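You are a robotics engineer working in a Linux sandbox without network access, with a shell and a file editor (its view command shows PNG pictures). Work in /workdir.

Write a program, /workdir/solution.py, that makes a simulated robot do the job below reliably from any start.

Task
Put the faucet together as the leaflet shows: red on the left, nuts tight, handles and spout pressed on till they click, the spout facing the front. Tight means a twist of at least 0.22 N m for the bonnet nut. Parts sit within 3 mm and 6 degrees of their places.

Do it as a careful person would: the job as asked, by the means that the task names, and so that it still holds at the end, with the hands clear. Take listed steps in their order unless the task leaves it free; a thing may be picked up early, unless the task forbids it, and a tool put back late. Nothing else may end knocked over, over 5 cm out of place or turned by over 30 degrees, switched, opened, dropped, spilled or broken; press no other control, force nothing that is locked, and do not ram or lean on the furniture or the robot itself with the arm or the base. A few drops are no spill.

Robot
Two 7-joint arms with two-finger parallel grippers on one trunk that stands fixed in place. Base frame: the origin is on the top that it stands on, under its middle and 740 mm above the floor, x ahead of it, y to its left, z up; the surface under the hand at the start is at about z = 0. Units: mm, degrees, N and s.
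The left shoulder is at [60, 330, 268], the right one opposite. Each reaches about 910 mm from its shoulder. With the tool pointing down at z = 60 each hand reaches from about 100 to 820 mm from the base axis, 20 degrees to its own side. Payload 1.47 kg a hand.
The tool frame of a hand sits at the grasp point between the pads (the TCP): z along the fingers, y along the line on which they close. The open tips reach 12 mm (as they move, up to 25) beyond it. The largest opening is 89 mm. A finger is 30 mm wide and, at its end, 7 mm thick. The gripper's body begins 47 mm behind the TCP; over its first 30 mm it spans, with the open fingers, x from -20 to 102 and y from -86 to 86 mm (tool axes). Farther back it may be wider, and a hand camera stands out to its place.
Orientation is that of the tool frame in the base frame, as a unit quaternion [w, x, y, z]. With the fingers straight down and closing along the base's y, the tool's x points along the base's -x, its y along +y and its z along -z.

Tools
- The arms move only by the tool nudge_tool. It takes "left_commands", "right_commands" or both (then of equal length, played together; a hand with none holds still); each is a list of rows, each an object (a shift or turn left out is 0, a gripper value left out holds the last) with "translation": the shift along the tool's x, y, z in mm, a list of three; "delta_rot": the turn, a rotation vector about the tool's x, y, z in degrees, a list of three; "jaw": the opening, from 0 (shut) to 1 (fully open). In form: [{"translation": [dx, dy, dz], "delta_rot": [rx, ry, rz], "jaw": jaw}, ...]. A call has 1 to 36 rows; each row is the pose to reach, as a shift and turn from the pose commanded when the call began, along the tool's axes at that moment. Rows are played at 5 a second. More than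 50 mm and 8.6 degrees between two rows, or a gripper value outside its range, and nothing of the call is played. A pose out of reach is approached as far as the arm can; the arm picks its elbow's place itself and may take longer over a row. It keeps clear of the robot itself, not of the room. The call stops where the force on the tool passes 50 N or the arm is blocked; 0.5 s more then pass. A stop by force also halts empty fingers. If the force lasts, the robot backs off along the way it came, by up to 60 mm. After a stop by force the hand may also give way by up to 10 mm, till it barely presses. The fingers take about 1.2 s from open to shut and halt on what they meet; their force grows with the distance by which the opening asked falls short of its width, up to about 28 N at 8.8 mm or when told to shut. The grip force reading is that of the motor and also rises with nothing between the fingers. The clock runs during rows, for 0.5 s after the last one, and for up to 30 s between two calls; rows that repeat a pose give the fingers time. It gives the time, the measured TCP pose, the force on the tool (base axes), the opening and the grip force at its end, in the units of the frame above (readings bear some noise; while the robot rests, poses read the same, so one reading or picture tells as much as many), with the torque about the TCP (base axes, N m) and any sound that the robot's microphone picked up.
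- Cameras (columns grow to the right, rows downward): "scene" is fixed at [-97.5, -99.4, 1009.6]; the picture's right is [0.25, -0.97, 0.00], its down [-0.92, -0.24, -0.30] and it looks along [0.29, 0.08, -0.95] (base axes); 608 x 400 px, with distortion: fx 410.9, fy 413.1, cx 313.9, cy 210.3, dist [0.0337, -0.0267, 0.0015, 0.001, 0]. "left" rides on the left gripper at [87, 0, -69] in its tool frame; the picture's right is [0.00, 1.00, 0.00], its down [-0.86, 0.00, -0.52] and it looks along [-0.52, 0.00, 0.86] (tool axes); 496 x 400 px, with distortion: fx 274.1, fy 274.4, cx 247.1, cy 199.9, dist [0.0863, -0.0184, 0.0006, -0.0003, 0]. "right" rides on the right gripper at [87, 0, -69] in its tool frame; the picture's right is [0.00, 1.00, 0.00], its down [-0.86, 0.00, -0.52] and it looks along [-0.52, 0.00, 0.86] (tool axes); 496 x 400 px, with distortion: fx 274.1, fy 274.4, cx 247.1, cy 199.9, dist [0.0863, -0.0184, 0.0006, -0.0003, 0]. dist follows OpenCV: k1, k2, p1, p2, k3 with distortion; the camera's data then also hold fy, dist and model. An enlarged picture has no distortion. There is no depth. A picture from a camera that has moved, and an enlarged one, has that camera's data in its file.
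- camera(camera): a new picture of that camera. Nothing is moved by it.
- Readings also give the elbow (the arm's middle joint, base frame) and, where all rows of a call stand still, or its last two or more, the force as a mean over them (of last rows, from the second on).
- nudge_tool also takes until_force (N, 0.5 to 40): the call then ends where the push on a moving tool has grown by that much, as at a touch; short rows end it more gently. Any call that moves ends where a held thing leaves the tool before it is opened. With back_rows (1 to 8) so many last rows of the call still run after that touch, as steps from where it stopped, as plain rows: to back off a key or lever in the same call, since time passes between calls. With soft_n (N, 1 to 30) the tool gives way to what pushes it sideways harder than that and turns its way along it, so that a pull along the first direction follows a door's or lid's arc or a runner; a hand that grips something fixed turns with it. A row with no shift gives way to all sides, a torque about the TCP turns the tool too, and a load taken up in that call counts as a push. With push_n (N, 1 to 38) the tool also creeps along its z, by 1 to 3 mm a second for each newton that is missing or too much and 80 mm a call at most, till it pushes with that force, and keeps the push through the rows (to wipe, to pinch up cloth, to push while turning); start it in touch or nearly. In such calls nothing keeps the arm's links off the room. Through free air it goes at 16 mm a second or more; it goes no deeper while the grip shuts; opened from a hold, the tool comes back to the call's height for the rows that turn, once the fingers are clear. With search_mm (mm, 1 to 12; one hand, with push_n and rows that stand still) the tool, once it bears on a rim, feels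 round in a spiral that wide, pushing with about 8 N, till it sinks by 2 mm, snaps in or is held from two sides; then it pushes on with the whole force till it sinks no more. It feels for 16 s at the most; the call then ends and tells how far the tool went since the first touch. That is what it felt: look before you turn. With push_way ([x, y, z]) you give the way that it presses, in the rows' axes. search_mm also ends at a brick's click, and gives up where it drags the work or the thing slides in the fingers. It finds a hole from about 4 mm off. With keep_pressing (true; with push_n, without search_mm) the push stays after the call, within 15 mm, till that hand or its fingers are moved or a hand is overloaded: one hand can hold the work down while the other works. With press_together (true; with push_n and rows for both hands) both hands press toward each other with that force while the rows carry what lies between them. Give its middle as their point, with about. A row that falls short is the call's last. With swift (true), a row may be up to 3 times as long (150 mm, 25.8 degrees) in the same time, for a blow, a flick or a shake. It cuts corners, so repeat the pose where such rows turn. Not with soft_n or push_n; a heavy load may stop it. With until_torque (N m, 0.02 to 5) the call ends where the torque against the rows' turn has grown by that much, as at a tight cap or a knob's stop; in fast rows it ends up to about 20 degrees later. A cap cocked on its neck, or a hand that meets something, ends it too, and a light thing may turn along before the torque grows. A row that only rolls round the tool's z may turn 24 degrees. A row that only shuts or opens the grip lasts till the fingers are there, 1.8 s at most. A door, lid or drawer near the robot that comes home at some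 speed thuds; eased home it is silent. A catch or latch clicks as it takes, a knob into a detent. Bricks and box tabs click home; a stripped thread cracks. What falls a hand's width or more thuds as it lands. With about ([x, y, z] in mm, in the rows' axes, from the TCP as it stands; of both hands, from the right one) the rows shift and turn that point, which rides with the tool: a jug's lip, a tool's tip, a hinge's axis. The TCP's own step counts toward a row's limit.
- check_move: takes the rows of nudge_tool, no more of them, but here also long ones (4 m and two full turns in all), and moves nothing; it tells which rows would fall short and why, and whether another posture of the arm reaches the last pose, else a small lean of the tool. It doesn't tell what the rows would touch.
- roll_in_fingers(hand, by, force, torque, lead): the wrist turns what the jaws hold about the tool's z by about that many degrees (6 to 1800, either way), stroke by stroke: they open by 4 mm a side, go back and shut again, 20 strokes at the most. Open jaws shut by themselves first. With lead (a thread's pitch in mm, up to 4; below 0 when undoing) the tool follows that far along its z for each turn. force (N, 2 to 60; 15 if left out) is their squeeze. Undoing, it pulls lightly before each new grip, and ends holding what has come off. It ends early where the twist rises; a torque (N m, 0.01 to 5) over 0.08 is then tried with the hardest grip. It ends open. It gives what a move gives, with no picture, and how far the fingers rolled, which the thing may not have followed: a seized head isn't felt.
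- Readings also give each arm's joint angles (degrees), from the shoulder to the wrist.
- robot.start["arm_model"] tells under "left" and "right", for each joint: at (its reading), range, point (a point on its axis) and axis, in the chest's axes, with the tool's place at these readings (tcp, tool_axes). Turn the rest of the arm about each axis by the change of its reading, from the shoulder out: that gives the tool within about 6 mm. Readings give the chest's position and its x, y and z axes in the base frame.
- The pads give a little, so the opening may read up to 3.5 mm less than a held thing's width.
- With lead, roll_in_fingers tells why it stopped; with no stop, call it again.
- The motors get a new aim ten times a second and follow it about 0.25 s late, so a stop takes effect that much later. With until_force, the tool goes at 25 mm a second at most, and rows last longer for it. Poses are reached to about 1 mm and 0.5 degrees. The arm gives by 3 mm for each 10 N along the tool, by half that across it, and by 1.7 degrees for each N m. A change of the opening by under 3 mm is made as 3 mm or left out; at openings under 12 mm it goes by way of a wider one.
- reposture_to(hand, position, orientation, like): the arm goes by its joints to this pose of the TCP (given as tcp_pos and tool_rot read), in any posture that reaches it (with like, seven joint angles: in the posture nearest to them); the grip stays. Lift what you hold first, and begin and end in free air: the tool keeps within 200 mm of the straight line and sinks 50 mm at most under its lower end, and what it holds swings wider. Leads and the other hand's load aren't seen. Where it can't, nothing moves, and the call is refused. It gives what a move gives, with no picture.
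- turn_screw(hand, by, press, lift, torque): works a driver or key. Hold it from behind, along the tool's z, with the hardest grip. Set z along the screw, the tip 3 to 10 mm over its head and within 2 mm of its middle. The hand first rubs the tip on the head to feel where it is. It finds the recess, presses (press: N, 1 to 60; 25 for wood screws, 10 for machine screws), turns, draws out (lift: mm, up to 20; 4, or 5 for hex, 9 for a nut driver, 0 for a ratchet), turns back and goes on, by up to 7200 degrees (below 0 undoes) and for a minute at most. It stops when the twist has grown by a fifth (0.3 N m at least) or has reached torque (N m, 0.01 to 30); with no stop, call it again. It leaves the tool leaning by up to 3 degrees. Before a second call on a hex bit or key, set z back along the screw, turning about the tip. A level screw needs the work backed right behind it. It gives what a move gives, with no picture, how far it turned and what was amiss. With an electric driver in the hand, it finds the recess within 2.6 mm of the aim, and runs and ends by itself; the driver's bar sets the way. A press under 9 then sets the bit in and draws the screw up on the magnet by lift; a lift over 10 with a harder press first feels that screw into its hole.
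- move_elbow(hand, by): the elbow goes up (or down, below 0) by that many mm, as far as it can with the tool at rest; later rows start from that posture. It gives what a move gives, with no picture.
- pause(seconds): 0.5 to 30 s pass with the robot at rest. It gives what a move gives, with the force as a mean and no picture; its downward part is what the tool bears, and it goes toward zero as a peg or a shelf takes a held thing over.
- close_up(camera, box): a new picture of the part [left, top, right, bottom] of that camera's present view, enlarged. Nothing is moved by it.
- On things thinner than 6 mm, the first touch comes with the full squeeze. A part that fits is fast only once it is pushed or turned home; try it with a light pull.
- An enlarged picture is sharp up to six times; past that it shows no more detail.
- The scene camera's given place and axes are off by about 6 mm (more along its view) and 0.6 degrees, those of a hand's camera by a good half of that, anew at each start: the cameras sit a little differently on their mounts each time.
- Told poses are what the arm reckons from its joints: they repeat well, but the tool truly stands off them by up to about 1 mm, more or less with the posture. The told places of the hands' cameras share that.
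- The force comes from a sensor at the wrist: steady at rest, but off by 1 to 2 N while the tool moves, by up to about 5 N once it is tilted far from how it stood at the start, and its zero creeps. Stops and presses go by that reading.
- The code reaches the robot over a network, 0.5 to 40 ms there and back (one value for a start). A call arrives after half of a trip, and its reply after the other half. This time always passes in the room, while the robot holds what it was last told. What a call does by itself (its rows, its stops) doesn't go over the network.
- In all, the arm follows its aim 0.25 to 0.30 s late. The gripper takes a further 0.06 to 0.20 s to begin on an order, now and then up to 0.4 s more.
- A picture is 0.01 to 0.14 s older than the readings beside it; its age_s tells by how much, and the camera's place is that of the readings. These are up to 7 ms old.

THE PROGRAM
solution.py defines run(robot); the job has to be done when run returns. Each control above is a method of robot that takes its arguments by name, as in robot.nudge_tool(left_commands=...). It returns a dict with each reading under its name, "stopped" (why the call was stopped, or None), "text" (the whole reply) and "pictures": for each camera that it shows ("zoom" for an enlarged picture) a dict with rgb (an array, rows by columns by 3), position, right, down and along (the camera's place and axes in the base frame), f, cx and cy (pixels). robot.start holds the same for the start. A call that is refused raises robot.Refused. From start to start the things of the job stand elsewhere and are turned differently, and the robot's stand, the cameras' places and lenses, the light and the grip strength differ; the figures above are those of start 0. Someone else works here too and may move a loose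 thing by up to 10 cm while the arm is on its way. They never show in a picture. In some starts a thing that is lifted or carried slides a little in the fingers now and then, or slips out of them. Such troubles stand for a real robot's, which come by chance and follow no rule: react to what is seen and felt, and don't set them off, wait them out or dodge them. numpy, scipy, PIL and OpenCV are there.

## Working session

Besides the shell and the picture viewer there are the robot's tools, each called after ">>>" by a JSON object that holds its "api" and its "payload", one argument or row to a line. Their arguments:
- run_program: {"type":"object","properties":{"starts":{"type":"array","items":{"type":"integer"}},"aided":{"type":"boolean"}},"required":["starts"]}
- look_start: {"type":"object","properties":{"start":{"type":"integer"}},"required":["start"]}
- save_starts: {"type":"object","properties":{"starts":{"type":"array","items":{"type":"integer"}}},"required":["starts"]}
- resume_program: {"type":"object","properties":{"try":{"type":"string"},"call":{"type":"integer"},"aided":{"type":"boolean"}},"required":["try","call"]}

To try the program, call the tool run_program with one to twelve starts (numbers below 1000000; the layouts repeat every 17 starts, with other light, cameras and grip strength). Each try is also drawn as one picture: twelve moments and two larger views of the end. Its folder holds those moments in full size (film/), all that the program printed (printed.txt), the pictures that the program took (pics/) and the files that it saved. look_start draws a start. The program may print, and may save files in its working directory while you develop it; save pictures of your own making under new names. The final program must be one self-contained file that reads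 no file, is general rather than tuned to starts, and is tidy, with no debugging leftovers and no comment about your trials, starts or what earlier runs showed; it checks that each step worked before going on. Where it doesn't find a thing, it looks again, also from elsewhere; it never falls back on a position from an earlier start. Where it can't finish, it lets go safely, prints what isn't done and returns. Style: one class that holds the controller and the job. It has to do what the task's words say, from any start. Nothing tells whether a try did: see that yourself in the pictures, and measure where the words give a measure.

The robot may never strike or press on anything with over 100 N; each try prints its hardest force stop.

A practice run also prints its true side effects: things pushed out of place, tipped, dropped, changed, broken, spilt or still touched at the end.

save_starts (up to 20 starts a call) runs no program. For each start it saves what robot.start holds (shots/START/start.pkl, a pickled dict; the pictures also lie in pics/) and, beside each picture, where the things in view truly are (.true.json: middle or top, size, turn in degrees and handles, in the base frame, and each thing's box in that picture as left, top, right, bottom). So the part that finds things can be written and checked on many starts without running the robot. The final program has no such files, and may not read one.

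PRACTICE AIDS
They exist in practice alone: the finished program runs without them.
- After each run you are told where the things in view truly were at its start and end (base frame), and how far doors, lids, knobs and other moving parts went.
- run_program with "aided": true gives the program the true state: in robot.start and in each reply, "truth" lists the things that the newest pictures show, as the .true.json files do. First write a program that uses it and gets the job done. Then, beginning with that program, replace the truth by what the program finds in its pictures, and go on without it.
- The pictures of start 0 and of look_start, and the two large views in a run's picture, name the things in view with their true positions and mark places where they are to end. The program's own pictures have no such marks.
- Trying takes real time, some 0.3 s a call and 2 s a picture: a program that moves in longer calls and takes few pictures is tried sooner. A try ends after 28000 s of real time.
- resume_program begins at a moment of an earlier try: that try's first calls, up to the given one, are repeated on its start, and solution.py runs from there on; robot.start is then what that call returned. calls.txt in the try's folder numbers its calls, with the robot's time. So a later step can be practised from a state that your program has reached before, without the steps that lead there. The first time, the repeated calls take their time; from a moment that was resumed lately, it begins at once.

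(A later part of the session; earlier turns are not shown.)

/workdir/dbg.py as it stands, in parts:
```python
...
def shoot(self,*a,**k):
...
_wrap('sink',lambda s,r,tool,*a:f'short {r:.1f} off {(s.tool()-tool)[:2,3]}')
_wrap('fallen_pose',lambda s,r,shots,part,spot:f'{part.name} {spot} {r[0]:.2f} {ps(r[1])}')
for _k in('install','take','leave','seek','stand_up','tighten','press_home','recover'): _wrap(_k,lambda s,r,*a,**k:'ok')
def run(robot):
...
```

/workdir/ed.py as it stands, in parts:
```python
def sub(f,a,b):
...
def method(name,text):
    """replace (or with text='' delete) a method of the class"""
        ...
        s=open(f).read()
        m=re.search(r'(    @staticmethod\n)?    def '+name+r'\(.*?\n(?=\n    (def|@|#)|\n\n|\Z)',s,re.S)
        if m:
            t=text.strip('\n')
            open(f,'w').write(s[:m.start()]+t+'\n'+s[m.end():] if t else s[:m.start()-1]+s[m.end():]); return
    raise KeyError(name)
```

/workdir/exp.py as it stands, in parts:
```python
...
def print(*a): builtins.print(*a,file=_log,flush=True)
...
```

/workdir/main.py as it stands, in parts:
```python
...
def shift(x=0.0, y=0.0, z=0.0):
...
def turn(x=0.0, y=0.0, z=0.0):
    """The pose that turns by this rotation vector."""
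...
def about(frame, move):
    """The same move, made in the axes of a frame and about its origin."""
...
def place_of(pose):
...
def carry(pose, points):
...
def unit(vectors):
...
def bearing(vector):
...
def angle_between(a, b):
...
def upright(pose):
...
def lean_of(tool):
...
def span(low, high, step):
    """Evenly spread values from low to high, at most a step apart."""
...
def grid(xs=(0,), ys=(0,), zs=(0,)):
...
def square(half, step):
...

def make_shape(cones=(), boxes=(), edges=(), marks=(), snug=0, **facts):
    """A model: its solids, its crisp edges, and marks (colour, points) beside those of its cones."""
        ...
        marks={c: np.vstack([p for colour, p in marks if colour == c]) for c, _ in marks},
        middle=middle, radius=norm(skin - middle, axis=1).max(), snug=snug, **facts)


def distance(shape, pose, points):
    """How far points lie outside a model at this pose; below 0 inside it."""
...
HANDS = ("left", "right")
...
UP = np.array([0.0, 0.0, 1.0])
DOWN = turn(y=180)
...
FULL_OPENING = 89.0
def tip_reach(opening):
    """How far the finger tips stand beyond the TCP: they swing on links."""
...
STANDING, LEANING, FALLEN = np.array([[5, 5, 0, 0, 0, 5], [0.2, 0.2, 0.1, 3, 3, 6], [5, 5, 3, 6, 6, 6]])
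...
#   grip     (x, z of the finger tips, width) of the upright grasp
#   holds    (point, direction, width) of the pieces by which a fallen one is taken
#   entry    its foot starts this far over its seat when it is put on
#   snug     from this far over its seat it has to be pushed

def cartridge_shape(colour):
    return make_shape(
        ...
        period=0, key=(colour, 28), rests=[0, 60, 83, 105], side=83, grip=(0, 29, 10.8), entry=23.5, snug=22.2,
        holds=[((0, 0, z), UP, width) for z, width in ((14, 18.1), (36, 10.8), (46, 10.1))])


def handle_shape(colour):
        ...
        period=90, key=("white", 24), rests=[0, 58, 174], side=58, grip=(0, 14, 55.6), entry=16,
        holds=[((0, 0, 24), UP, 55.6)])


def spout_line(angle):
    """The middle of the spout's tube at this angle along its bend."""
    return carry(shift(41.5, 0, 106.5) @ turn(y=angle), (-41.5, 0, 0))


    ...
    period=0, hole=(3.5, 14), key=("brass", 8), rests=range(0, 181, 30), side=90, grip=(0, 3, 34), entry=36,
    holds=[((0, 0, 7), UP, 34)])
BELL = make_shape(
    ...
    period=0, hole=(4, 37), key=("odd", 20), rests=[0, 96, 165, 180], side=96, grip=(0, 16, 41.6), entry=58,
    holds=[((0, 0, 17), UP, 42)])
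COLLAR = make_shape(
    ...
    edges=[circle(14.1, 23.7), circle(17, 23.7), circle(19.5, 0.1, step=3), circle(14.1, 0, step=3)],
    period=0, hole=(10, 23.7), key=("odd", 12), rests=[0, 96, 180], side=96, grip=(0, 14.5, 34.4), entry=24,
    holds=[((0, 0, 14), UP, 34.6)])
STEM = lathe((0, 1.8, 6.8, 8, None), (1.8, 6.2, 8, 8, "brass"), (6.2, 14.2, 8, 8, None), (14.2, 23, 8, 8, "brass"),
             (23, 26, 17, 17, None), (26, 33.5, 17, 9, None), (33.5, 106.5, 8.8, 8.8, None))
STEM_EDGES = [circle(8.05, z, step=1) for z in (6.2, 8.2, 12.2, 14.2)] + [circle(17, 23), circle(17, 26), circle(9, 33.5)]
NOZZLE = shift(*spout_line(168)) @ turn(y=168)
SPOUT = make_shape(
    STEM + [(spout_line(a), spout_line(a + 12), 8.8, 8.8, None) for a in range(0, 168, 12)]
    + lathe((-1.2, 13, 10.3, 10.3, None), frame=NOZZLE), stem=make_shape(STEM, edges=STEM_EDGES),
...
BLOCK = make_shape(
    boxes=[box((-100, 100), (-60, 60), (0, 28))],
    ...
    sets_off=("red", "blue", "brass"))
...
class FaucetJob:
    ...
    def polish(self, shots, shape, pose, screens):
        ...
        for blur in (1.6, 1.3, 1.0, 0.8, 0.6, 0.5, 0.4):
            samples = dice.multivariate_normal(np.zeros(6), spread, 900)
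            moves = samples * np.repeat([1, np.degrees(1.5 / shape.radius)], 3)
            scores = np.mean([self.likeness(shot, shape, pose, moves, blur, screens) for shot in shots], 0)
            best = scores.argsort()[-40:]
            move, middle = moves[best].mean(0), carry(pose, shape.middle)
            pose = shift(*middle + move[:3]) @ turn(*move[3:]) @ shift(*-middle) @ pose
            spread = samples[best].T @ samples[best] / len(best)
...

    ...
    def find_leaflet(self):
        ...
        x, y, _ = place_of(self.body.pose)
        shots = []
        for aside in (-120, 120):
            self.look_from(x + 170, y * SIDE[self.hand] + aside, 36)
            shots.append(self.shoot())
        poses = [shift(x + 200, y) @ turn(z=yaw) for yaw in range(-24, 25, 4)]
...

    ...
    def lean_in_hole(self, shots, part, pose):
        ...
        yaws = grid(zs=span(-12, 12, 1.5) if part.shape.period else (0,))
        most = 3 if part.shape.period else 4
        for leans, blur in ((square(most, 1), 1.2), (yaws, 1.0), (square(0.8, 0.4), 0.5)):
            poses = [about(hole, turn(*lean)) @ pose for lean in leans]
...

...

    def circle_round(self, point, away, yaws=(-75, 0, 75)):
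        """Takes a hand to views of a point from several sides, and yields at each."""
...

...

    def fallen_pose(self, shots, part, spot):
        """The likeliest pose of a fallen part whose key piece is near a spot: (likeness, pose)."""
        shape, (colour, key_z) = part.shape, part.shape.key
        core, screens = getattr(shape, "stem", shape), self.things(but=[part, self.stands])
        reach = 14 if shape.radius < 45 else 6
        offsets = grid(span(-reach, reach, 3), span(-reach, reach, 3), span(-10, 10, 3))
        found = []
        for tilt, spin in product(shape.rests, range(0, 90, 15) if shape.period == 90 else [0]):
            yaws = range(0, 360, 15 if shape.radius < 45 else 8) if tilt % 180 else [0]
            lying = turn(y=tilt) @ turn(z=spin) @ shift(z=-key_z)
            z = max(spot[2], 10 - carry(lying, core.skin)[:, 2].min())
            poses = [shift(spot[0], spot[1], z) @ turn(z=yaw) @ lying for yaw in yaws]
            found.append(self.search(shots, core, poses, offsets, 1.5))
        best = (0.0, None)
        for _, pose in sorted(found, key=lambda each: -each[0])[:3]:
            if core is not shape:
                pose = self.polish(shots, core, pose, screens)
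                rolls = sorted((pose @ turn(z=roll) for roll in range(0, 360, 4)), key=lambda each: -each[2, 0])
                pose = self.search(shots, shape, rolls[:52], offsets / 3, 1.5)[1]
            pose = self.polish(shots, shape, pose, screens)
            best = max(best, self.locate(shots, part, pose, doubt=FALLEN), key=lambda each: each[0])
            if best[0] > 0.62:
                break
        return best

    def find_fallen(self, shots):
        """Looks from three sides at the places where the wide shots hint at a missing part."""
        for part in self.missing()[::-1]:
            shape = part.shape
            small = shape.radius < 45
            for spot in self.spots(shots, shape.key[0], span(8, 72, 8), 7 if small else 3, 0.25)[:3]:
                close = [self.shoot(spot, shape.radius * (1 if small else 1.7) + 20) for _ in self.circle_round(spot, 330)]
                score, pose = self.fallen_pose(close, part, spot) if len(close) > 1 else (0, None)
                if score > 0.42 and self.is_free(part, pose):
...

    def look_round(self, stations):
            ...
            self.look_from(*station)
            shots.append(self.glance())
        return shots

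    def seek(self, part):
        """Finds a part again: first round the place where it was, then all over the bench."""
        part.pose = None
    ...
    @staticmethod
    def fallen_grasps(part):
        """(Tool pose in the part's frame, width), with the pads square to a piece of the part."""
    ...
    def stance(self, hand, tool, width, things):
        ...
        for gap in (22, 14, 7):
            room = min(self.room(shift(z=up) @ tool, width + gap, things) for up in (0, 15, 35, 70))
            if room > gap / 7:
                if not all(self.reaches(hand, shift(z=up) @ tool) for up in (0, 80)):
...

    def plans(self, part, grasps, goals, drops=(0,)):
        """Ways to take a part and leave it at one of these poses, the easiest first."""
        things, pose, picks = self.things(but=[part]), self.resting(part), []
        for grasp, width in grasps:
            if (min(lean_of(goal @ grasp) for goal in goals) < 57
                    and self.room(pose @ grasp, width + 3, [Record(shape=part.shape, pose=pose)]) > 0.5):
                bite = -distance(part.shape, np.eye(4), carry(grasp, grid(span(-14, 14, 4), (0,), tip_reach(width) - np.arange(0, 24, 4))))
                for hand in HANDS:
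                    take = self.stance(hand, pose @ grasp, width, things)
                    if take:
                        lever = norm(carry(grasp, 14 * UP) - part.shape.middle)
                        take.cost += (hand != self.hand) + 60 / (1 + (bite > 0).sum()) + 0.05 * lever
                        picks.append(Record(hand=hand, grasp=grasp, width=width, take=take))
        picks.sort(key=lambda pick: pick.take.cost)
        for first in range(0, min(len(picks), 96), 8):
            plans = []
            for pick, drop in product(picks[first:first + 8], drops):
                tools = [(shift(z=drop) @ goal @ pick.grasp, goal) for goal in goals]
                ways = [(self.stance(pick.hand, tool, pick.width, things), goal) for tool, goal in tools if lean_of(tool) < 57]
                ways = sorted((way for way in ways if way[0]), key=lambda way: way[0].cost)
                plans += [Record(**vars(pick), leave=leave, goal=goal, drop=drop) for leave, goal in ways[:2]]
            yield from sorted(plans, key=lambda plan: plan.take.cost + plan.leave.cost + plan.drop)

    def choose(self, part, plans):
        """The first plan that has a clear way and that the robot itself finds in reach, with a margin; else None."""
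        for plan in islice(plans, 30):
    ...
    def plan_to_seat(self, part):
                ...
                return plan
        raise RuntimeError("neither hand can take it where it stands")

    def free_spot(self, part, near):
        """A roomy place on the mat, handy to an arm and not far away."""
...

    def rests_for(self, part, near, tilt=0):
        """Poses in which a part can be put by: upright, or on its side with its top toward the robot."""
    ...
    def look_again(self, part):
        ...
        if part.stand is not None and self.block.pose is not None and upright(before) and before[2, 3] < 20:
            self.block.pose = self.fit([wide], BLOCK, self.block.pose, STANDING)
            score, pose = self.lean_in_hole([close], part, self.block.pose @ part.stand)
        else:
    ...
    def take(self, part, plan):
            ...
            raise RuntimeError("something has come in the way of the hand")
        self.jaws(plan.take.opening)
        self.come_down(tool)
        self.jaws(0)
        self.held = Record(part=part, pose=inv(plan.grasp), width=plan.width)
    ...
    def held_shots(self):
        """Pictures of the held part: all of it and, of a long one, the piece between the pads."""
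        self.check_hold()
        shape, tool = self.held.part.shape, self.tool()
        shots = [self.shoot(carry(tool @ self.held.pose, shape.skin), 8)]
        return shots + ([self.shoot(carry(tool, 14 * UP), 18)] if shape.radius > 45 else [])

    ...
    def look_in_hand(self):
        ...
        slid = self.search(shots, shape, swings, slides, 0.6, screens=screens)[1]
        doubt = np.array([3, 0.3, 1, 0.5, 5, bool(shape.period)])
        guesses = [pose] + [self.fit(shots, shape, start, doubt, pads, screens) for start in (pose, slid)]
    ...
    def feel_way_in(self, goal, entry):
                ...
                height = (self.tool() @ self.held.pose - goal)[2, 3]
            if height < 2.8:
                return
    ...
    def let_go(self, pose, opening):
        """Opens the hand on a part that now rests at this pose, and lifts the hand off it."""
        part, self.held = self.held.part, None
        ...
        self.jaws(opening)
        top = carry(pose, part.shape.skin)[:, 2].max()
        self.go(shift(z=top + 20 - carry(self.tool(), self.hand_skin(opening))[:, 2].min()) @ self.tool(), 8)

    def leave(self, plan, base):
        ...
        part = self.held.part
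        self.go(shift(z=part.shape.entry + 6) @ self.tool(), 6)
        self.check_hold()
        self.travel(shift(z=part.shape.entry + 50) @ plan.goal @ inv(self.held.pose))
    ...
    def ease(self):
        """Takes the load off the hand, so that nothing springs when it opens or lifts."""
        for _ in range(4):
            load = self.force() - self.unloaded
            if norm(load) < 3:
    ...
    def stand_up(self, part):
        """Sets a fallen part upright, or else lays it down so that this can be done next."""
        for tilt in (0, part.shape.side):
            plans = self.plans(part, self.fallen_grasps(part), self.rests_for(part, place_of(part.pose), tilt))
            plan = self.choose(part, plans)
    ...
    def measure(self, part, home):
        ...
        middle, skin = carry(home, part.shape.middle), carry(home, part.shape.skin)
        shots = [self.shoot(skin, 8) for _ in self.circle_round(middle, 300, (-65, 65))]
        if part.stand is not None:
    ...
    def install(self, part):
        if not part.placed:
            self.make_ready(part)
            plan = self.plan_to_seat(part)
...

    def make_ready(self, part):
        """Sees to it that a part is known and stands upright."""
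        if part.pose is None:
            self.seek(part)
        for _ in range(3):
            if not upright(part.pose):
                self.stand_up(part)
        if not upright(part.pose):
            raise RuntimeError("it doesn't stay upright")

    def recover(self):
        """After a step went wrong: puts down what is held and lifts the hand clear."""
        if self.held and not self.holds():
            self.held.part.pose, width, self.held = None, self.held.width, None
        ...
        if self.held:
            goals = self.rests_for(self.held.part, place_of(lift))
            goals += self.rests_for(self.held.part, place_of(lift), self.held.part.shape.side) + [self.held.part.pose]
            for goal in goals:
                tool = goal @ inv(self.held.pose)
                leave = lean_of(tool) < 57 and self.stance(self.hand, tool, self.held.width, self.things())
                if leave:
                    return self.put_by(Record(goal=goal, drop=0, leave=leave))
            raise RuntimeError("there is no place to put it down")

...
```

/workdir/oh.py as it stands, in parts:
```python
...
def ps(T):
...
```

View /workdir/v/m.png

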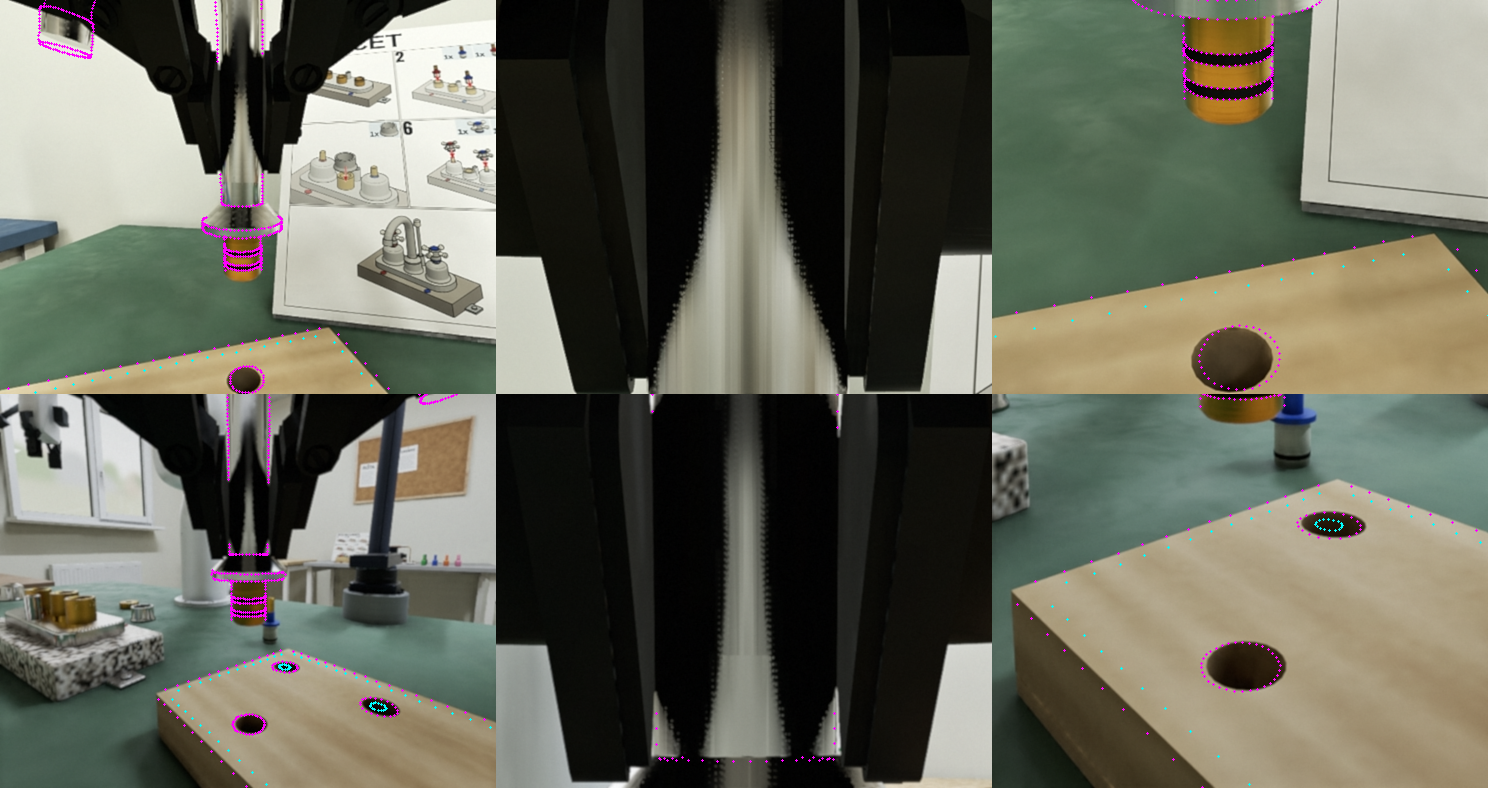

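```bash
cd /workdir && python3 - <<'E'
from ed import *
# ---- holds
sub('a','''def cartridge_shape(colour):''','''def across(frame, width, step=15):
    """Holds from all round on a piece that runs along a frame's z."""
    return [(frame @ turn(z=roll), width) for roll in range(0, 360, step)]


def end_to_end(length):
    return [(shift(z=length / 2) @ turn(x=angle), length) for angle in (-90, 90)]


def cartridge_shape(colour):''')
sub('a','#   holds    (point, direction, width) of the pieces by which a fallen one is taken','#   holds    (frame, width) of the places by which a fallen one is taken; the pads close along y')
sub('a','''#   snug     from this far over its seat it has to be pushed
''','''#   snug     from this far over its seat it has to be pushed
#   slack    from this far over its seat it may be let go
''')
sub('a','marks=(), snug=0, **facts','marks=(), snug=0, slack=2.8, **facts')
sub('a','snug=snug, **facts','snug=snug, slack=slack, **facts')
sub('a','holds=[((0, 0, z), UP, width) for z, width in ((14, 18.1), (36, 10.8), (46, 10.1))])','holds=across(shift(z=12), 18.1) + across(shift(z=36), 10.8) + across(shift(z=46), 10.1) + end_to_end(56.7))')
sub('a','holds=[((0, 0, 24), UP, 55.6)])','holds=across(shift(z=24), 55.6, 90) + across(shift(z=9), 20.9))')
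sub('a','holds=[((0, 0, 7), UP, 34)])','holds=across(shift(z=7), 34) + end_to_end(14))')
sub('a','holds=[((0, 0, 17), UP, 42)])','holds=across(shift(z=17), 42) + end_to_end(37))')
sub('a','holds=[((0, 0, 14), UP, 34.6)])','holds=across(shift(z=14), 34.6) + end_to_end(23.7))')
sub('a','''entry=24,
    holds=[((0, 0, z), UP, 17.6) for z in (95, 80, 65, 50)]
    + [(spout_line(a), carry(turn(y=a), UP), 17.6) for a in (15, 40, 65, 90)])''','''entry=24, slack=9,
    holds=[hold for frame in [shift(z=z) for z in (55, 75, 95)] + [spout_bend(angle) for angle in range(15, 166, 25)]
           for hold in across(frame, 17.6)])''')
sub('a','''entry=24,
    holds=[((0, 0, 112), UP, 14), ((0, 0, 80), UP, 6)])''','''entry=24, slack=9,
    holds=across(shift(z=111), 14) + [hold for z in (25, 55, 85) for hold in across(shift(z=z), 6)])''')
sub('a','''def spout_line(angle):
    """The middle of the spout's tube at this angle along its bend."""
    return carry(shift(41.5, 0, 106.5) @ turn(y=angle), (-41.5, 0, 0))''','''def spout_bend(angle):
    """The frame in the middle of the spout's tube at this angle along its bend."""
    return shift(41.5, 0, 106.5) @ turn(y=angle) @ shift(-41.5)''')
sub('a','NOZZLE = shift(*spout_line(168)) @ turn(y=168)','NOZZLE = spout_bend(168)')
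sub('a','[(spout_line(a), spout_line(a + 12), 8.8','[(place_of(spout_bend(a)), place_of(spout_bend(a + 12)), 8.8')
# ---- views
method('circle_round','''
    def circle_round(self, point, away, sides=(-120, 0, 120)):
        """Takes a hand to slanting views of a point from several sides, and yields at each."""
        def views(hand, side):
            back = 180 + bearing(point - self.shoulder(hand))
            for around, slant in ((side, 28), (side - 35, 28), (side + 35, 28), (side, 12), (side / 3, 42)):
                tip = about(shift(*point) @ turn(z=back + around), turn(y=slant))
                poses = {yaw: tip @ self.view_of(point, away, back + yaw, 18) for yaw in range(-120, 121, 30)}
                for yaw in sorted(poses, key=lambda yaw: lean_of(poses[yaw]) + 0.2 * abs(yaw)):
                    if self.room(poses[yaw], FULL_OPENING, self.things()) > 25 and self.reaches(hand, poses[yaw]):
                        yield poses[yaw]

        self.use(max(HANDS, key=lambda hand: (sum(len(list(islice(views(hand, side), 6))) for side in sides),
                                              hand == self.hand)))
        for side in sides:
            for view in islice(filter(self.can_travel, views(self.hand, side)), 1):
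                self.travel(view, FULL_OPENING)
                yield
''')
sub('c','''            best = scores.argsort()[-40:]
''','''            heights = skin[:, 2] + moves[:, 2:3] + np.cross(np.radians(moves[:, None, 3:]), skin - middle)[..., 2]
            best = (scores + 0.02 * np.minimum(heights.min(1) + 1, 0)).argsort()[-40:]
''')
sub('c','''            move, middle = moves[best].mean(0), carry(pose, shape.middle)
''','''            move = moves[best].mean(0)
''')
sub('c','''            samples = dice.multivariate_normal''','''            middle, skin = carry(pose, shape.middle), carry(pose, shape.skin)
            samples = dice.multivariate_normal''')
method('fallen_pose','''
    def fallen_pose(self, shots, part, spot):
        """The likeliest pose of a fallen part whose key piece is near a spot: (likeness, pose)."""
        shape, (_, key_z) = part.shape, part.shape.key
        core, screens = getattr(shape, "stem", shape), self.things(but=[part, self.stands])
        reach = 15 if shape.radius < 45 else 9
        offsets = grid(span(-reach, reach, 3), span(-reach, reach, 3), span(0, 24, 3))
        found = []
        for tilt, spin in product(shape.rests, range(0, 90, 15) if shape.period == 90 else [0]):
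            yaws = range(0, 360, 15 if shape.radius < 45 else 8) if tilt % 180 else [0]
            lying = turn(y=tilt) @ turn(z=spin) @ shift(z=-key_z)
            z = max(spot[2] - 18, -carry(lying, core.skin)[:, 2].min())
            poses = [shift(spot[0], spot[1], z) @ turn(z=yaw) @ lying for yaw in yaws]
            found.append(self.search(shots, core, poses, offsets, 1.5))
        best = (0.0, None)
        for _, pose in sorted(found, key=lambda each: -each[0])[:3]:
            if core is not shape:
                pose = self.polish(shots, core, pose, screens)
                rolls = [pose @ turn(z=roll) for roll in range(0, 360, 3)]
                rolls = [roll for roll in rolls if (roll @ NOZZLE)[2, 3] > -5]
                pose = self.search(shots, shape, rolls or [pose], grid(*[span(-3, 3, 1.5)] * 3), 1.5)[1]
            pose = self.polish(shots, shape, pose, screens)
            best = max(best, self.locate(shots, part, pose, doubt=FALLEN), key=lambda each: each[0])
        return best

    def examine(self, part, spot):
        """Looks at a spot from three sides, and notes the part if it rests there in any way."""
        size = part.shape.radius * (1 if part.shape.radius < 45 else 1.5) + 20
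        shots = [self.shoot(spot, size) for _ in self.circle_round(spot, 330)]
        score, pose = self.fallen_pose(shots, part, spot) if len(shots) > 1 else (0, None)
        part.pose = pose if score > 0.45 and self.is_free(part, pose) else None
''')
method('find_fallen','''
    def find_fallen(self, shots):
        """Examines the places where the wide shots hint at a missing part."""
        for part in self.missing():
            for spot in self.spots(shots, part.shape.key[0], span(8, 72, 8), 7 if part.shape.radius < 45 else 3, 0.25)[:3]:
                if part.pose is None:
                    self.examine(part, spot)
''')
sub('d','''            shots.append(self.glance())
            if part.pose is not None:
                return
        self.find_fallen(shots)
''','''            shots.append(self.glance())
        if part.pose is not None and part.stand is None:
            self.examine(part, carry(part.pose, part.shape.key[1] * UP))
        self.find_fallen(shots)
''')
sub('d','''        shots = []
        for _ in self.circle_round(part.near * (1, 1, 0), 420):
            shots.append(self.glance())
''','''        shots = [self.glance() for _ in self.circle_round(part.near * (1, 1, 0), 420)]
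''')
sub('d','''        most = 3 if part.shape.period else 4
        for leans, blur in ((square(most, 1), 1.2),''','''        most = 3 if part.shape.period else 6
        for leans, blur in ((square(most, 1.2), 1.2),''')
sub('f','self.circle_round(middle, 300, (-65, 65))','self.circle_round(middle, 300, (-110, 110))')
# ---- planner
method('resting','''
    @staticmethod
    def resting(part):
        """A part's pose as it is taken: plumb on its foot, well inside the play of its hole, or as it lies."""
        axis = part.pose[:3, 2]
        if upright(part.pose):
            righting = unit(np.cross(axis, UP)) * angle_between(axis, UP) * (1 if part.stand is None else 0.5)
            return about(shift(*carry(part.pose, 12 * UP)), turn(*righting)) @ part.pose
        if part.shape.period:
            return part.pose
        return shift(*place_of(part.pose)) @ turn(z=bearing(axis)) @ turn(y=angle_between(axis, UP))
''')
method('fallen_grasps','''
    def fallen_grasps(self, part):
        """(Tool pose in the part's frame, width), with the pads square to a piece of the part."""
        pose = self.resting(part)
        frames = [(hold @ turn(y=lean), width) for hold, width in part.shape.holds if abs((pose @ hold)[2, 1]) < 0.6
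                  for lean in range(0, 360, 10)]
        return [(frame @ shift(corner, 0, tip_reach(width) - depth) @ DOWN, width) for frame, width in frames
                if (pose @ frame)[2, 2] > 0.5 for corner, depth in product((-8, 0, 8), (12, 6.5, 3.5, 2))]

    @staticmethod
    def off_the_mat(tools, width):
        """Which tool poses lean within bounds and keep the finger tips and the camera over the mat."""
        corners = np.vstack([grid((-15, 15), (-width / 2 - 10, width / 2 + 10), tip_reach(width)), (120, 0, -60)])
        return ((tools[..., 2, :3] @ corners.T).min(-1) + tools[..., 2, 3] > 1.2) & (tools[..., 2, 2] < -0.53)

    @staticmethod
    def weakness(shape, grasp, width):
        """How poorly a grasp holds: by little of the pads, or far from the part's middle."""
        pads = carry(grasp, grid(span(-14, 14, 4), 0, tip_reach(width) - span(1, 22, 3)))
        bite = (distance(shape, np.eye(4), pads) < -0.2 * min(width, 20)).sum()
        return 60 / (1 + bite) + 0.05 * norm(carry(grasp, 14 * UP) - shape.middle)
''')
sub('e','''            room = min(self.room(shift(z=up) @ tool, width + gap, things) for up in (0, 15, 35, 70))
''','''            room = min(self.room(shift(z=up) @ tool @ shift(z=-back), width + gap, things)
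                       for up, back in ((0, 0), (15, 0), (35, 0), (70, 0), (0, 50)))
''')
method('plans','''
    def plans(self, part, grasps, goals, drops=(0,)):
        """Ways to take a part and leave it at one of these poses, the firm and easy ones first."""
        things, pose = self.things(but=[part]), self.resting(part)
        goals, itself = np.reshape(goals, (-1, 4, 4)), [Record(shape=part.shape, pose=pose)]
        grasps = [(self.weakness(part.shape, grasp, width), grasp, width) for grasp, width in grasps
                  if self.off_the_mat(pose @ grasp, width) and self.off_the_mat(goals @ grasp, width).any()]
        grasps.sort(key=lambda each: each[0] + (lean_of(pose @ each[1]) / 25) ** 2)
        picks = (Record(hand=hand, grasp=grasp, width=width, take=take, cost=weakness + take.cost + (hand != self.hand))
                 for weakness, grasp, width in grasps
                 if min(self.room(shift(z=up) @ pose @ grasp, width + gap, itself) for up, gap in ((0, 3), (20, 14))) > 0.5
                 for hand in HANDS if (take := self.stance(hand, pose @ grasp, width, things)))
        while some := sorted(islice(picks, 96), key=lambda pick: pick.cost):
            for first in range(0, len(some), 8):
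                plans = [Record(**vars(pick), leave=leave, goal=goal, drop=drop)
                         for pick, drop in product(some[first:first + 8], drops)
                         for leave, goal in self.endings(pick, goals, drop, things)[:2]]
                yield from sorted(plans, key=lambda plan: plan.cost + plan.leave.cost + plan.drop)

    def endings(self, pick, goals, drop, things):
        """(Stance, goal) of the goals at which a part can be left from a grasp, the easiest first."""
        ways = [(self.stance(pick.hand, shift(z=drop) @ goal @ pick.grasp, pick.width, things), goal)
                for goal in goals[self.off_the_mat(goals @ pick.grasp, pick.width)]]
        return sorted((way for way in ways if way[0]), key=lambda way: way[0].cost)
''')
method('free_spot','''
    def free_spots(self, part):
        """Some roomy places on the mat, handy to an arm and not far from a part."""
        spots = grid(span(220, 480, 20), span(-640, 640, 20))
        room = np.min([distance(thing.shape, thing.pose, spots + 15 * UP) for thing in self.things(but=[part])], 0)
        out = np.min([norm((spots - self.shoulder(hand))[:, :2], axis=1) for hand in HANDS], 0)
        merit = np.minimum(room - part.shape.radius, 80) - 0.08 * norm(spots - part.near, axis=1) - 0.15 * abs(out - 400)
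        for _ in range(3):
            if room[merit.argmax()] > part.shape.radius:
                yield spots[merit.argmax()]
            merit[norm(spots - spots[merit.argmax()], axis=1) < 150] = -np.inf
''')
method('rests_for','''
    def rests_for(self, part, tilt):
        """Poses in which a part can be put by: upright, or on its side with its top toward the robot."""
        if part.stand is not None and not tilt:
            yaws = range(0, 360, 20) if self.block.pose is not None else ()
            poses = [self.block.pose @ part.stand @ turn(z=yaw) for yaw in yaws]
            others = self.things(but=[part, self.block])
            return [pose for pose in poses if self.clearance(carry(pose, part.shape.skin), others, 45) >= 45]
        spins = {0: range(0, 360, 15), 90: range(45, 360, 90), 360: (90, 270)}[part.shape.period] if tilt else [0]
        lying = [turn(y=tilt) @ turn(z=spin) @ shift(*-part.shape.middle) for spin in spins]
        height = -carry(lying[0], part.shape.skin)[:, 2].min()
        return [shift(*spot + height * UP) @ turn(z=bearing(-self.from_trunk(spot)) + yaw) @ pose
                for spot in self.free_spots(part) for yaw in (span(-60, 60, 40) if tilt else span(0, 330, 30))
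                for pose in lying]
''')
sub('f','self.rests_for(part, place_of(part.pose), tilt)','self.rests_for(part, tilt)')
sub('f','''        for tilt in (0, part.shape.side):
            plans''','''        part.near = carry(part.pose, part.shape.middle)
        for tilt in (0, part.shape.side):
            plans''')
sub('f','''            goals = self.rests_for(self.held.part, place_of(lift))
            goals += self.rests_for(self.held.part, place_of(lift), self.held.part.shape.side) + [self.held.part.pose]
            for goal in goals:
                tool = goal @ inv(self.held.pose)
                leave = lean_of(tool) < 57 and self.stance(self.hand, tool, self.held.width, self.things())
                if leave:
                    return self.put_by(Record(goal=goal, drop=0, leave=leave))
''','''            part, pick = self.held.part, Record(hand=self.hand, grasp=inv(self.held.pose), width=self.held.width)
            for goals in (self.rests_for(part, 0), self.rests_for(part, part.shape.side), part.pose):
                for leave, goal in self.endings(pick, np.reshape(goals, (-1, 4, 4)), 0, self.things()):
                    return self.put_by(Record(goal=goal, drop=0, leave=leave))
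''')
sub('f','''        self.jaws(plan.take.opening)
        self.come_down(tool)''','''        self.jaws(plan.take.opening)
        self.go(shift(z=45) @ tool)
        self.come_down(tool)''')
sub('f','''        """Pictures of the held part: all of it and, of a long one, the piece between the pads."""
        self.check_hold()
        shape, tool = self.held.part.shape, self.tool()
        shots = [self.shoot(carry(tool @ self.held.pose, shape.skin), 8)]
        return shots + ([self.shoot(carry(tool, 14 * UP), 18)] if shape.radius > 45 else [])''','''        """Pictures of the held part: all of it and, of a long one, its key piece."""
        self.check_hold()
        shape, pose = self.held.part.shape, self.tool() @ self.held.pose
        shots = [self.shoot(carry(pose, shape.skin), 8)]
        return shots + ([self.shoot(carry(pose, shape.key[1] * UP), 24)] if shape.radius > 45 else [])''')
sub('f','''        doubt = np.array([3, 0.3, 1, 0.5, 5, bool(shape.period)])''','''        plumb = upright(self.held.part.pose)
        doubt = np.array([3, 0.3, 1, 0.5, 5, bool(shape.period)] if plumb else [3, 0.3, 3, 2, 5, 2])''')
sub('f','if height < 2.8:','if height < self.held.part.shape.slack:')
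sub('f','''        top = carry(pose, part.shape.skin)[:, 2].max()
        self.go(shift(z=top + 20 - carry(self.tool(), self.hand_skin(opening))[:, 2].min()) @ self.tool(), 8)''','''        back = self.tool() @ shift(z=-50)
        rise = carry(pose, part.shape.skin)[:, 2].max() + 20 - carry(back, self.hand_skin(opening))[:, 2].min()
        self.glide(self.straight(self.tool(), back, 8) + self.straight(back, shift(z=max(rise, 0)) @ back, 15))''')
sub('f','"""Opens the hand on a part that now rests at this pose, and lifts the hand off it."""','"""Opens the hand on a part that now rests at this pose, and draws the hand off it."""')
sub('f','''        self.go(shift(z=part.shape.entry + 6) @ self.tool(), 6)
        self.check_hold()''','''        way = self.resting(part)[:3, 2] if upright(part.pose) else UP
        self.go(shift(*way * (part.shape.entry + 6)) @ self.tool(), 6)
        self.check_hold()''')
sub('f','''            self.block.pose = self.fit([wide], BLOCK, self.block.pose, STANDING)
''','''            yaws = [self.block.pose @ turn(z=yaw) for yaw in span(-6, 6, 1.5)]
            self.block.pose = self.fit([wide], BLOCK, self.search([wide], BLOCK, yaws, square(15, 1.5), 1.5)[1], STANDING)
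''')
sub('f','''        for _ in range(3):
            if not upright''','''        for _ in range(4):
            if not upright''')
E
cat > t6.py <<'E'
from oh import *
def chain(j,part):
  for k in range(3):
    part.near=carry(part.pose,part.shape.middle)
    if upright(part.pose): break
    for tilt in (0,part.shape.side):
        t=time.time()
        r=next(j.plans(part,j.fallen_grasps(part),j.rests_for(part,tilt)),None)
        print('  ',part.name,tilt,r and f'{r.hand} take {ps(j.resting(part)@r.grasp@DOWN)} {r.cost:.1f} o{r.take.opening} leave {ps(r.goal@r.grasp@DOWN)} {r.leave.cost:.1f} o{r.leave.opening} pad {carry(r.grasp,tip_reach(r.width)*UP)} weak {j.weakness(part.shape,r.grasp,r.width):.1f}',round(time.time()-t,1))
        if r: part.pose=r.goal; break
    else: break
if __name__=='__main__':
  j=job()
  for f,name,pose in(('13/s076','spout',P([371.9,285.2,19.3],[95.3,-25.1,151.8])),('11/s069','spout',P([401,233,19.5],[-98,-47.0,-153])),('9/s263','spout',P([363.0,42.3,3.2],[63.5,26.0,-0.7])),('9/s298','cold cart',None)):
    load('runs/021_start'+f,j); part=j.spout if name=='spout' else part_of(j,name); print(f)
    part.pose=pose if pose is not None else P(*eval(open('v/p.txt').read()))
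    chain(j,part)
E
grep "fallen_pose cold" runs/021_start9/log.txt | sed 's/.* \(\[[^ ]*\]\)\(\[[^ ]*\]\) .*/\1,\2/' > v/p.txt; cat v/p.txt; python3 t6.py
```

```text
[102.6,-26.3,6.7],[30.2,81.1,154.9]
13/s076
   spout 0 left take [421.4,377.9,32.8][14.2,44.0,73.2] 28.8 o31.6 leave [372.4,401.1,108.5][0.0,-50.0,-169.6] 11.1 o39.6 pad [ 0.93  3.49 87.59] weak 7.0 3.5
11/s069
   spout 0 right take [412.5,75.8,80.4][-11.8,-52.6,147.2] 60.3 o24.6 leave [390.7,213.5,149.4][33.4,34.4,-97.0] 10.1 o39.6 pad [ 79.03  -0.61 127.28] weak 33.6 3.4
9/s263
   spout 0 right take [376.2,-10.2,37.3][-12.9,15.4,-87.4] 6.8 o39.6 leave [431.8,158.7,68.2][-0.0,-50.0,12.9] 11.4 o39.6 pad [ 2.38 -8.88 47.29] weak 4.2 13.7
9/s298
   cold cartridge 0 None 0.5
   cold cartridge 83 None 3.1
```

```bash
cd /workdir && cat > t7.py <<'E'
from oh import *
from collections import Counter
def why(j,part):
  G=j.fallen_grasps(part); print(len(G)); pose=j.resting(part)
  things=j.things(but=[part])
  for tilt in (0,part.shape.side):
    goals=np.array(j.rests_for(part,tilt)); print([s for s in j.free_spots(part)])
    c=Counter()
    for g,w in G:
        T=pose@g
        if not j.off_the_mat(T,w): c['mat']+=1; continue
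        if not j.off_the_mat(goals@g,w).any(): c['goalmat']+=1; continue
        if min(j.room(shift(z=u)@T,w+gap,[Record(shape=part.shape,pose=pose)]) for u,gap in((0,3),(20,14)))<=0.5: c['own']+=1; continue
        if j.room(T,w,things)<1: c['room']+=1; continue
        if min(j.room(shift(z=u)@T,w+7,things) for u in(0,15,35,70))<1: c['roomup']+=1; continue
        if not any(j.stance(h,T,w,things) for h in HANDS): c['stance']+=1; continue
        c['pick']+=1
    print(tilt,c)
if __name__=='__main__':
  j=job(); s=load('runs/021_start9/s298',j); part=part_of(j,'cold cart'); part.pose=P(*eval(open('v/p.txt').read())); part.near=place_of(part.pose)
  why(j,part)
  sheet([draw(j,load('runs/021_start9/s29%d'%k),[(part.shape,part.pose)],1) for k in (7,8)]+[load(f).rgb for f in sorted(glob.glob('runs/021_start9/s*glance.png'))[-2:]],2)
E
python3 t7.py
```

```text
4440
[array([220.,   0.,   0.]), array([220., 160.,   0.]), array([460., 400.,   0.])]
0 Counter({'mat': 3803, 'goalmat': 597, 'room': 31, 'own': 9})
[array([220.,   0.,   0.]), array([220., 160.,   0.]), array([460., 400.,   0.])]
83 Counter({'mat': 3803, 'room': 349, 'own': 288})
```

View /workdir/v/m.png

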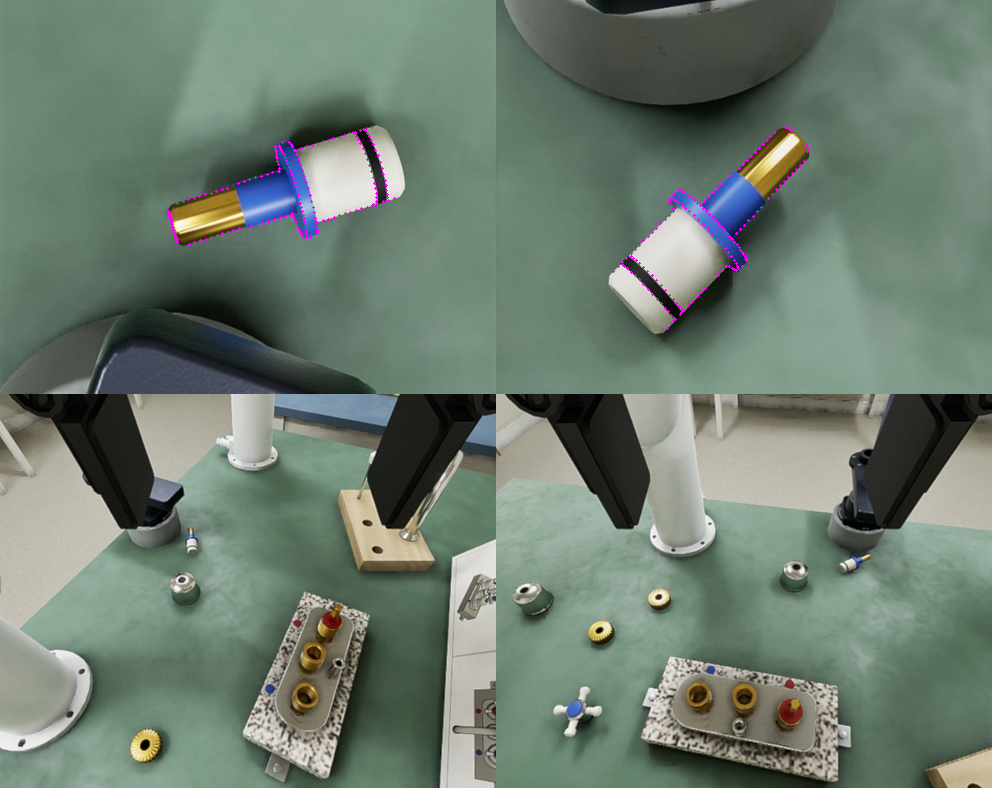

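```bash
cd /workdir && python3 - <<'E'
from ed import *
sub('a','holds=across(shift(z=12), 18.1) + across(shift(z=36), 10.8) + across(shift(z=46), 10.1) + end_to_end(56.7))',
'''holds=across([shift(z=8), shift(z=14)], 18.1) + across([shift(z=38), shift(z=47)], 10.5) + end_to_end(56.7))''')
sub('a','''def across(frame, width, step=15):
    """Holds from all round on a piece that runs along a frame's z."""
    return [(frame @ turn(z=roll), width) for roll in range(0, 360, step)]''','''def across(frames, width, step=15):
    """Holds from all round on a piece that runs along the z of these frames."""
    return [(frame @ turn(z=roll), width) for frame in frames for roll in range(0, 360, step)]''')
sub('a','across(shift(z=24), 55.6, 90) + across(shift(z=9), 20.9)','across([shift(z=24)], 55.6, 90) + across([shift(z=9)], 20.9)')
sub('a','across(shift(z=7), 34)','across([shift(z=7)], 34)')
sub('a','across(shift(z=17), 42)','across([shift(z=17)], 42)')
sub('a','across(shift(z=14), 34.6)','across([shift(z=14)], 34.6)')
sub('a','''[hold for frame in [shift(z=z) for z in (55, 75, 95)] + [spout_bend(angle) for angle in range(15, 166, 25)]
           for hold in across(frame, 17.6)])''','''across([shift(z=z) for z in (55, 75, 95)] + [spout_bend(angle) for angle in range(15, 166, 25)], 17.6))''')
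sub('a','across(shift(z=111), 14) + [hold for z in (25, 55, 85) for hold in across(shift(z=z), 6)])','across([shift(z=111)], 14) + across([shift(z=z) for z in (25, 55, 85)], 6))')
sub('e','''(span(-60, 60, 40) if tilt else span(0, 330, 30))
                for pose in lying]''','''range(0, 360, 36) for pose in lying]''')
sub('e','turn(z=bearing(-self.from_trunk(spot)) + yaw)','turn(z=yaw)')
sub('e','upright, or on its side with its top toward the robot."""','upright, or on its side at this tilt."""')
sub('e','''        """(Stance, goal) of the goals at which a part can be left from a grasp, the easiest first."""
        ways = [(self.stance(pick.hand, shift(z=drop) @ goal @ pick.grasp, pick.width, things), goal)
                for goal in goals[self.off_the_mat(goals @ pick.grasp, pick.width)]]
        return sorted((way for way in ways if way[0]), key=lambda way: way[0].cost)''','''        """(Stance, goal) of the goals at which a part can be left from a grasp, the easiest first.

        A part that is laid down is best stood up later if its top points toward the robot.
        """
        ways = []
        for goal in goals[self.off_the_mat(goals @ pick.grasp, pick.width)]:
            leave = self.stance(pick.hand, shift(z=drop) @ goal @ pick.grasp, pick.width, things)
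            if leave:
                leave.cost += 10 * goal[:3, 2] @ self.from_trunk(place_of(goal))
                ways.append((leave, goal))
        return sorted(ways, key=lambda way: way[0].cost)''')
method('stand_up','''
    def stand_up(self, part, most):
        """Sets a fallen part upright, or, if that is more awkward than a limit, first lays it down more handily."""
        grasps = self.fallen_grasps(part)
        for tilt, limit in ((0, most), (part.shape.side, np.inf), (0, np.inf)):
            plans = islice(self.plans(part, grasps, self.rests_for(part, tilt)), 60)
            plan = self.choose(part, (plan for plan in plans if plan.cost < limit))
            if plan:
                self.take(part, plan)
                return self.put_by(plan)
        self.shove(part)

    def shove(self, part):
        """Pushes a part that can't be gripped toward the open, with the shut finger tips."""
        for hand, start, end in islice(self.shoves(part), 40):
            self.use(hand)
            above = start @ shift(z=-70)
            way = self.way_to(above)
            if way and self.allowed(way) and self.allowed(way + [start, end]):
                self.travel(above)
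                self.jaws(0)
                self.come_down(start)
                self.line(end, 3, until_force=8)
                part.near, part.pose = carry(self.tool(), tip_reach(0) * UP), None
                back = shift(*3 * unit(place_of(start - end))) @ self.tool()
                return self.glide([back] + self.straight(back, back @ shift(z=-70), 10))
        raise RuntimeError("neither hand can get at it")
''')
sub('e','''    def free_spots(self''','''    def shoves(self, part):
        """(Hand, start, end) of level strokes that would push a part to where it has more room."""
        things, skin = self.things(but=[part]), carry(part.pose, part.shape.skin)
        itself, spot = [Record(shape=part.shape, pose=part.pose)], np.r_[skin[:, :2].mean(0), max(skin[:, 2].min(), 0) + 3]
        rooms = {yaw: [self.clearance(skin + carry(turn(z=yaw), (by, 0, 0)), things, 80) for by in (0, 10, 35, 70)]
                 for yaw in range(0, 360, 15)}
        ways = [carry(turn(z=yaw), (1, 0, 0)) for yaw in sorted(rooms, key=lambda yaw: -sum(rooms[yaw]))
                if min(rooms[yaw]) > min(rooms[yaw][0], 6) - 2]
        for lean, way, toward, yaw in product((0, 25, 45), ways, range(0, 360, 45), range(0, 360, 90)):
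            tool = turn(*lean * carry(turn(z=toward), way)) @ turn(z=bearing(way) + yaw) @ DOWN
            tips = carry(tool, self.hand_skin(0))
            tool = shift(*spot - tips[tips[:, 2] < tips[:, 2].min() + 0.5].mean(0)) @ tool
            strokes = [shift(*by * way) @ tool for by in range(50, -120, -8)]
            if (lean or not toward) and self.room(tool, 0, things) > 3:
                count = next((k for k in range(7, len(strokes)) if self.room(strokes[k], 0, itself) > 3), 0)
                poses = strokes[:count + 1] + [pose @ shift(z=-up) for pose in (strokes[0], strokes[count]) for up in (30, 70)]
                if count and all(self.room(pose, 0, things) > 3 for pose in poses):
                    yield from ((hand, strokes[count], strokes[0]) for hand in HANDS
                                if all(self.reaches(hand, pose) for pose in poses[::3]))

    def free_spots(self''')
sub('e','''        raise RuntimeError("neither hand can take it where it stands")''','''        self.shove(part)
        raise RuntimeError("it stood where neither hand could take it")''')
method('make_ready','''
    def make_ready(self, part):
        """Sees to it that a part is known and stands upright."""
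        for most in (35, 45, 60, np.inf, np.inf):
            if part.pose is None:
                self.seek(part)
            part.near = carry(part.pose, part.shape.middle)
            if upright(part.pose):
                return
            self.stand_up(part, most)
            part.pose = None
        raise RuntimeError("it doesn't stay upright")
''')
E
cat > t8.py <<'E'
from oh import *
j=job(); s=load('runs/021_start9/s298',j); part=part_of(j,'cold cart'); part.pose=P(*eval(open('v/p.txt').read())); part.near=place_of(part.pose)
t=time.time()
for h,a,b in islice(j.shoves(part),4): print(h,ps(a@DOWN),ps(b@DOWN),time.time()-t)
for n,ks,spot in((9,(82,83,84),(366,36,8)),(11,(67,68,69),(406,228,32)),(13,(74,75,76),(378,292,16))):
    shots=[load(f'runs/021_start{n}/s0{k}',j) for k in ks]; t=time.time()
    sc,p=j.fallen_pose(shots,j.spout,np.array(spot,float)); print(n,round(sc,2),ps(p),angle_between(UP,p[:3,2]),carry(p,(39.5,0,79)),round(time.time()-t))
E
python3 t8.py
```

```text
9 0.51 [365.1,43.0,4.8][63.5,26.6,-1.8] 66.47207961022592 [413.92 -29.3   18.67] 60
11 0.6 [399.4,234.6,20.6][-101.6,-49.2,-149.0] 97.57167264956064 [406.72 148.79  40.05] 55
13 0.61 [371.7,285.6,21.2][94.2,-23.8,152.5] 93.86619612737027 [373.91 373.3   31.84] 57
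```

```bash
cd /workdir && cat > t8.py <<'E'
from oh import *
j=job(); s=load('runs/021_start9/s298',j); part=part_of(j,'cold cart'); part.pose=P(*eval(open('v/p.txt').read())); part.near=place_of(part.pose)
things=j.things(but=[part]); skin=carry(part.pose,part.shape.skin)
print([(t.name,round(j.clearance(skin,[t],200))) for t in things])
for yaw in range(0,360,30): print(yaw,[round(j.clearance(skin + carry(turn(z=yaw), (by, 0, 0)), things, 80)) for by in (0, 10, 35, 70)])
for lean in(25,45):
  for p in((86,-3),(110,-37),(62,31)):
    T=shift(*p,3+15*np.sin(np.radians(lean)))@turn(y=lean)@turn(z=180)@DOWN@shift(z=-24)
    print(lean,p,j.room(T,0,things),[(j.reaches(h,T),j.posture(h,T)[0]) for h in HANDS])
E
python3 t8.py
```

```text
[('robot', 11), ('faucet body', 200), ('leaflet', 200), ('drilled block', 200), ('hot cartridge', 200), ('hot bonnet nut', 200), ('cold bonnet nut', 200), ('hot trim bell', 63), ('cold trim bell', 200), ('spout collar', 200), ('hot handle', 200), ('cold handle', 200), ('spout', 200), ('lift rod', 200)]
0 [11, 21, 40, 56]
30 [11, 21, 38, 63]
60 [11, 19, 36, 52]
90 [11, 14, 23, 40]
120 [11, 9, 5, 7]
150 [11, 4, -10, -20]
180 [11, 2, -18, -22]
210 [11, 2, -18, -19]
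240 [11, 5, -6, -5]
270 [11, 10, 12, 10]
300 [11, 15, 28, -5]
330 [11, 19, 36, 21]
25 (86, -3) -6.892857041117338 [(True, array([ 72.85,   5.4 ,   0.  , 149.03,  38.7 ,  40.19,  39.74])), (True, array([ 72.58,   4.51,   0.  , 150.16,  38.75,  40.08,  39.36]))]
25 (110, -37) 16.38644757290706 [(True, array([ 70.51,  11.13,   0.  , 140.96,  35.98,  42.7 ,  40.59])), (True, array([ 66.41,   1.11,   0.  , 154.27,  36.08,  41.11,  35.51]))]
25 (62, 31) -14.695807069075471 [(True, array([ 75.78,  -0.59,   0.  , 156.79,  41.63,  38.05,  39.4 ])), (True, array([ 77.85,   8.27,   0.  , 145.33,  40.55,  39.45,  43.19]))]
45 (86, -3) -1.0 [(True, array([ 60.74,  16.54,   0.  , 139.12,  45.5 ,  59.87,  24.56])), (True, array([ 60.31,  15.85,   0.  , 140.17,  45.33,  59.76,  24.12]))]
45 (110, -37) -1.0 [(True, array([ 59.79,  21.8 ,   0.  , 130.6 ,  43.56,  62.46,  26.82])), (True, array([ 54.15,  13.93,   0.  , 143.  ,  41.08,  60.71,  21.32]))]
45 (62, 31) -1.0 [(True, array([ 61.92,  11.27,   0.  , 147.3 ,  47.68,  57.55,  22.46])), (True, array([ 65.92,  18.23,   0.  , 136.57,  48.97,  58.88,  27.  ]))]
```

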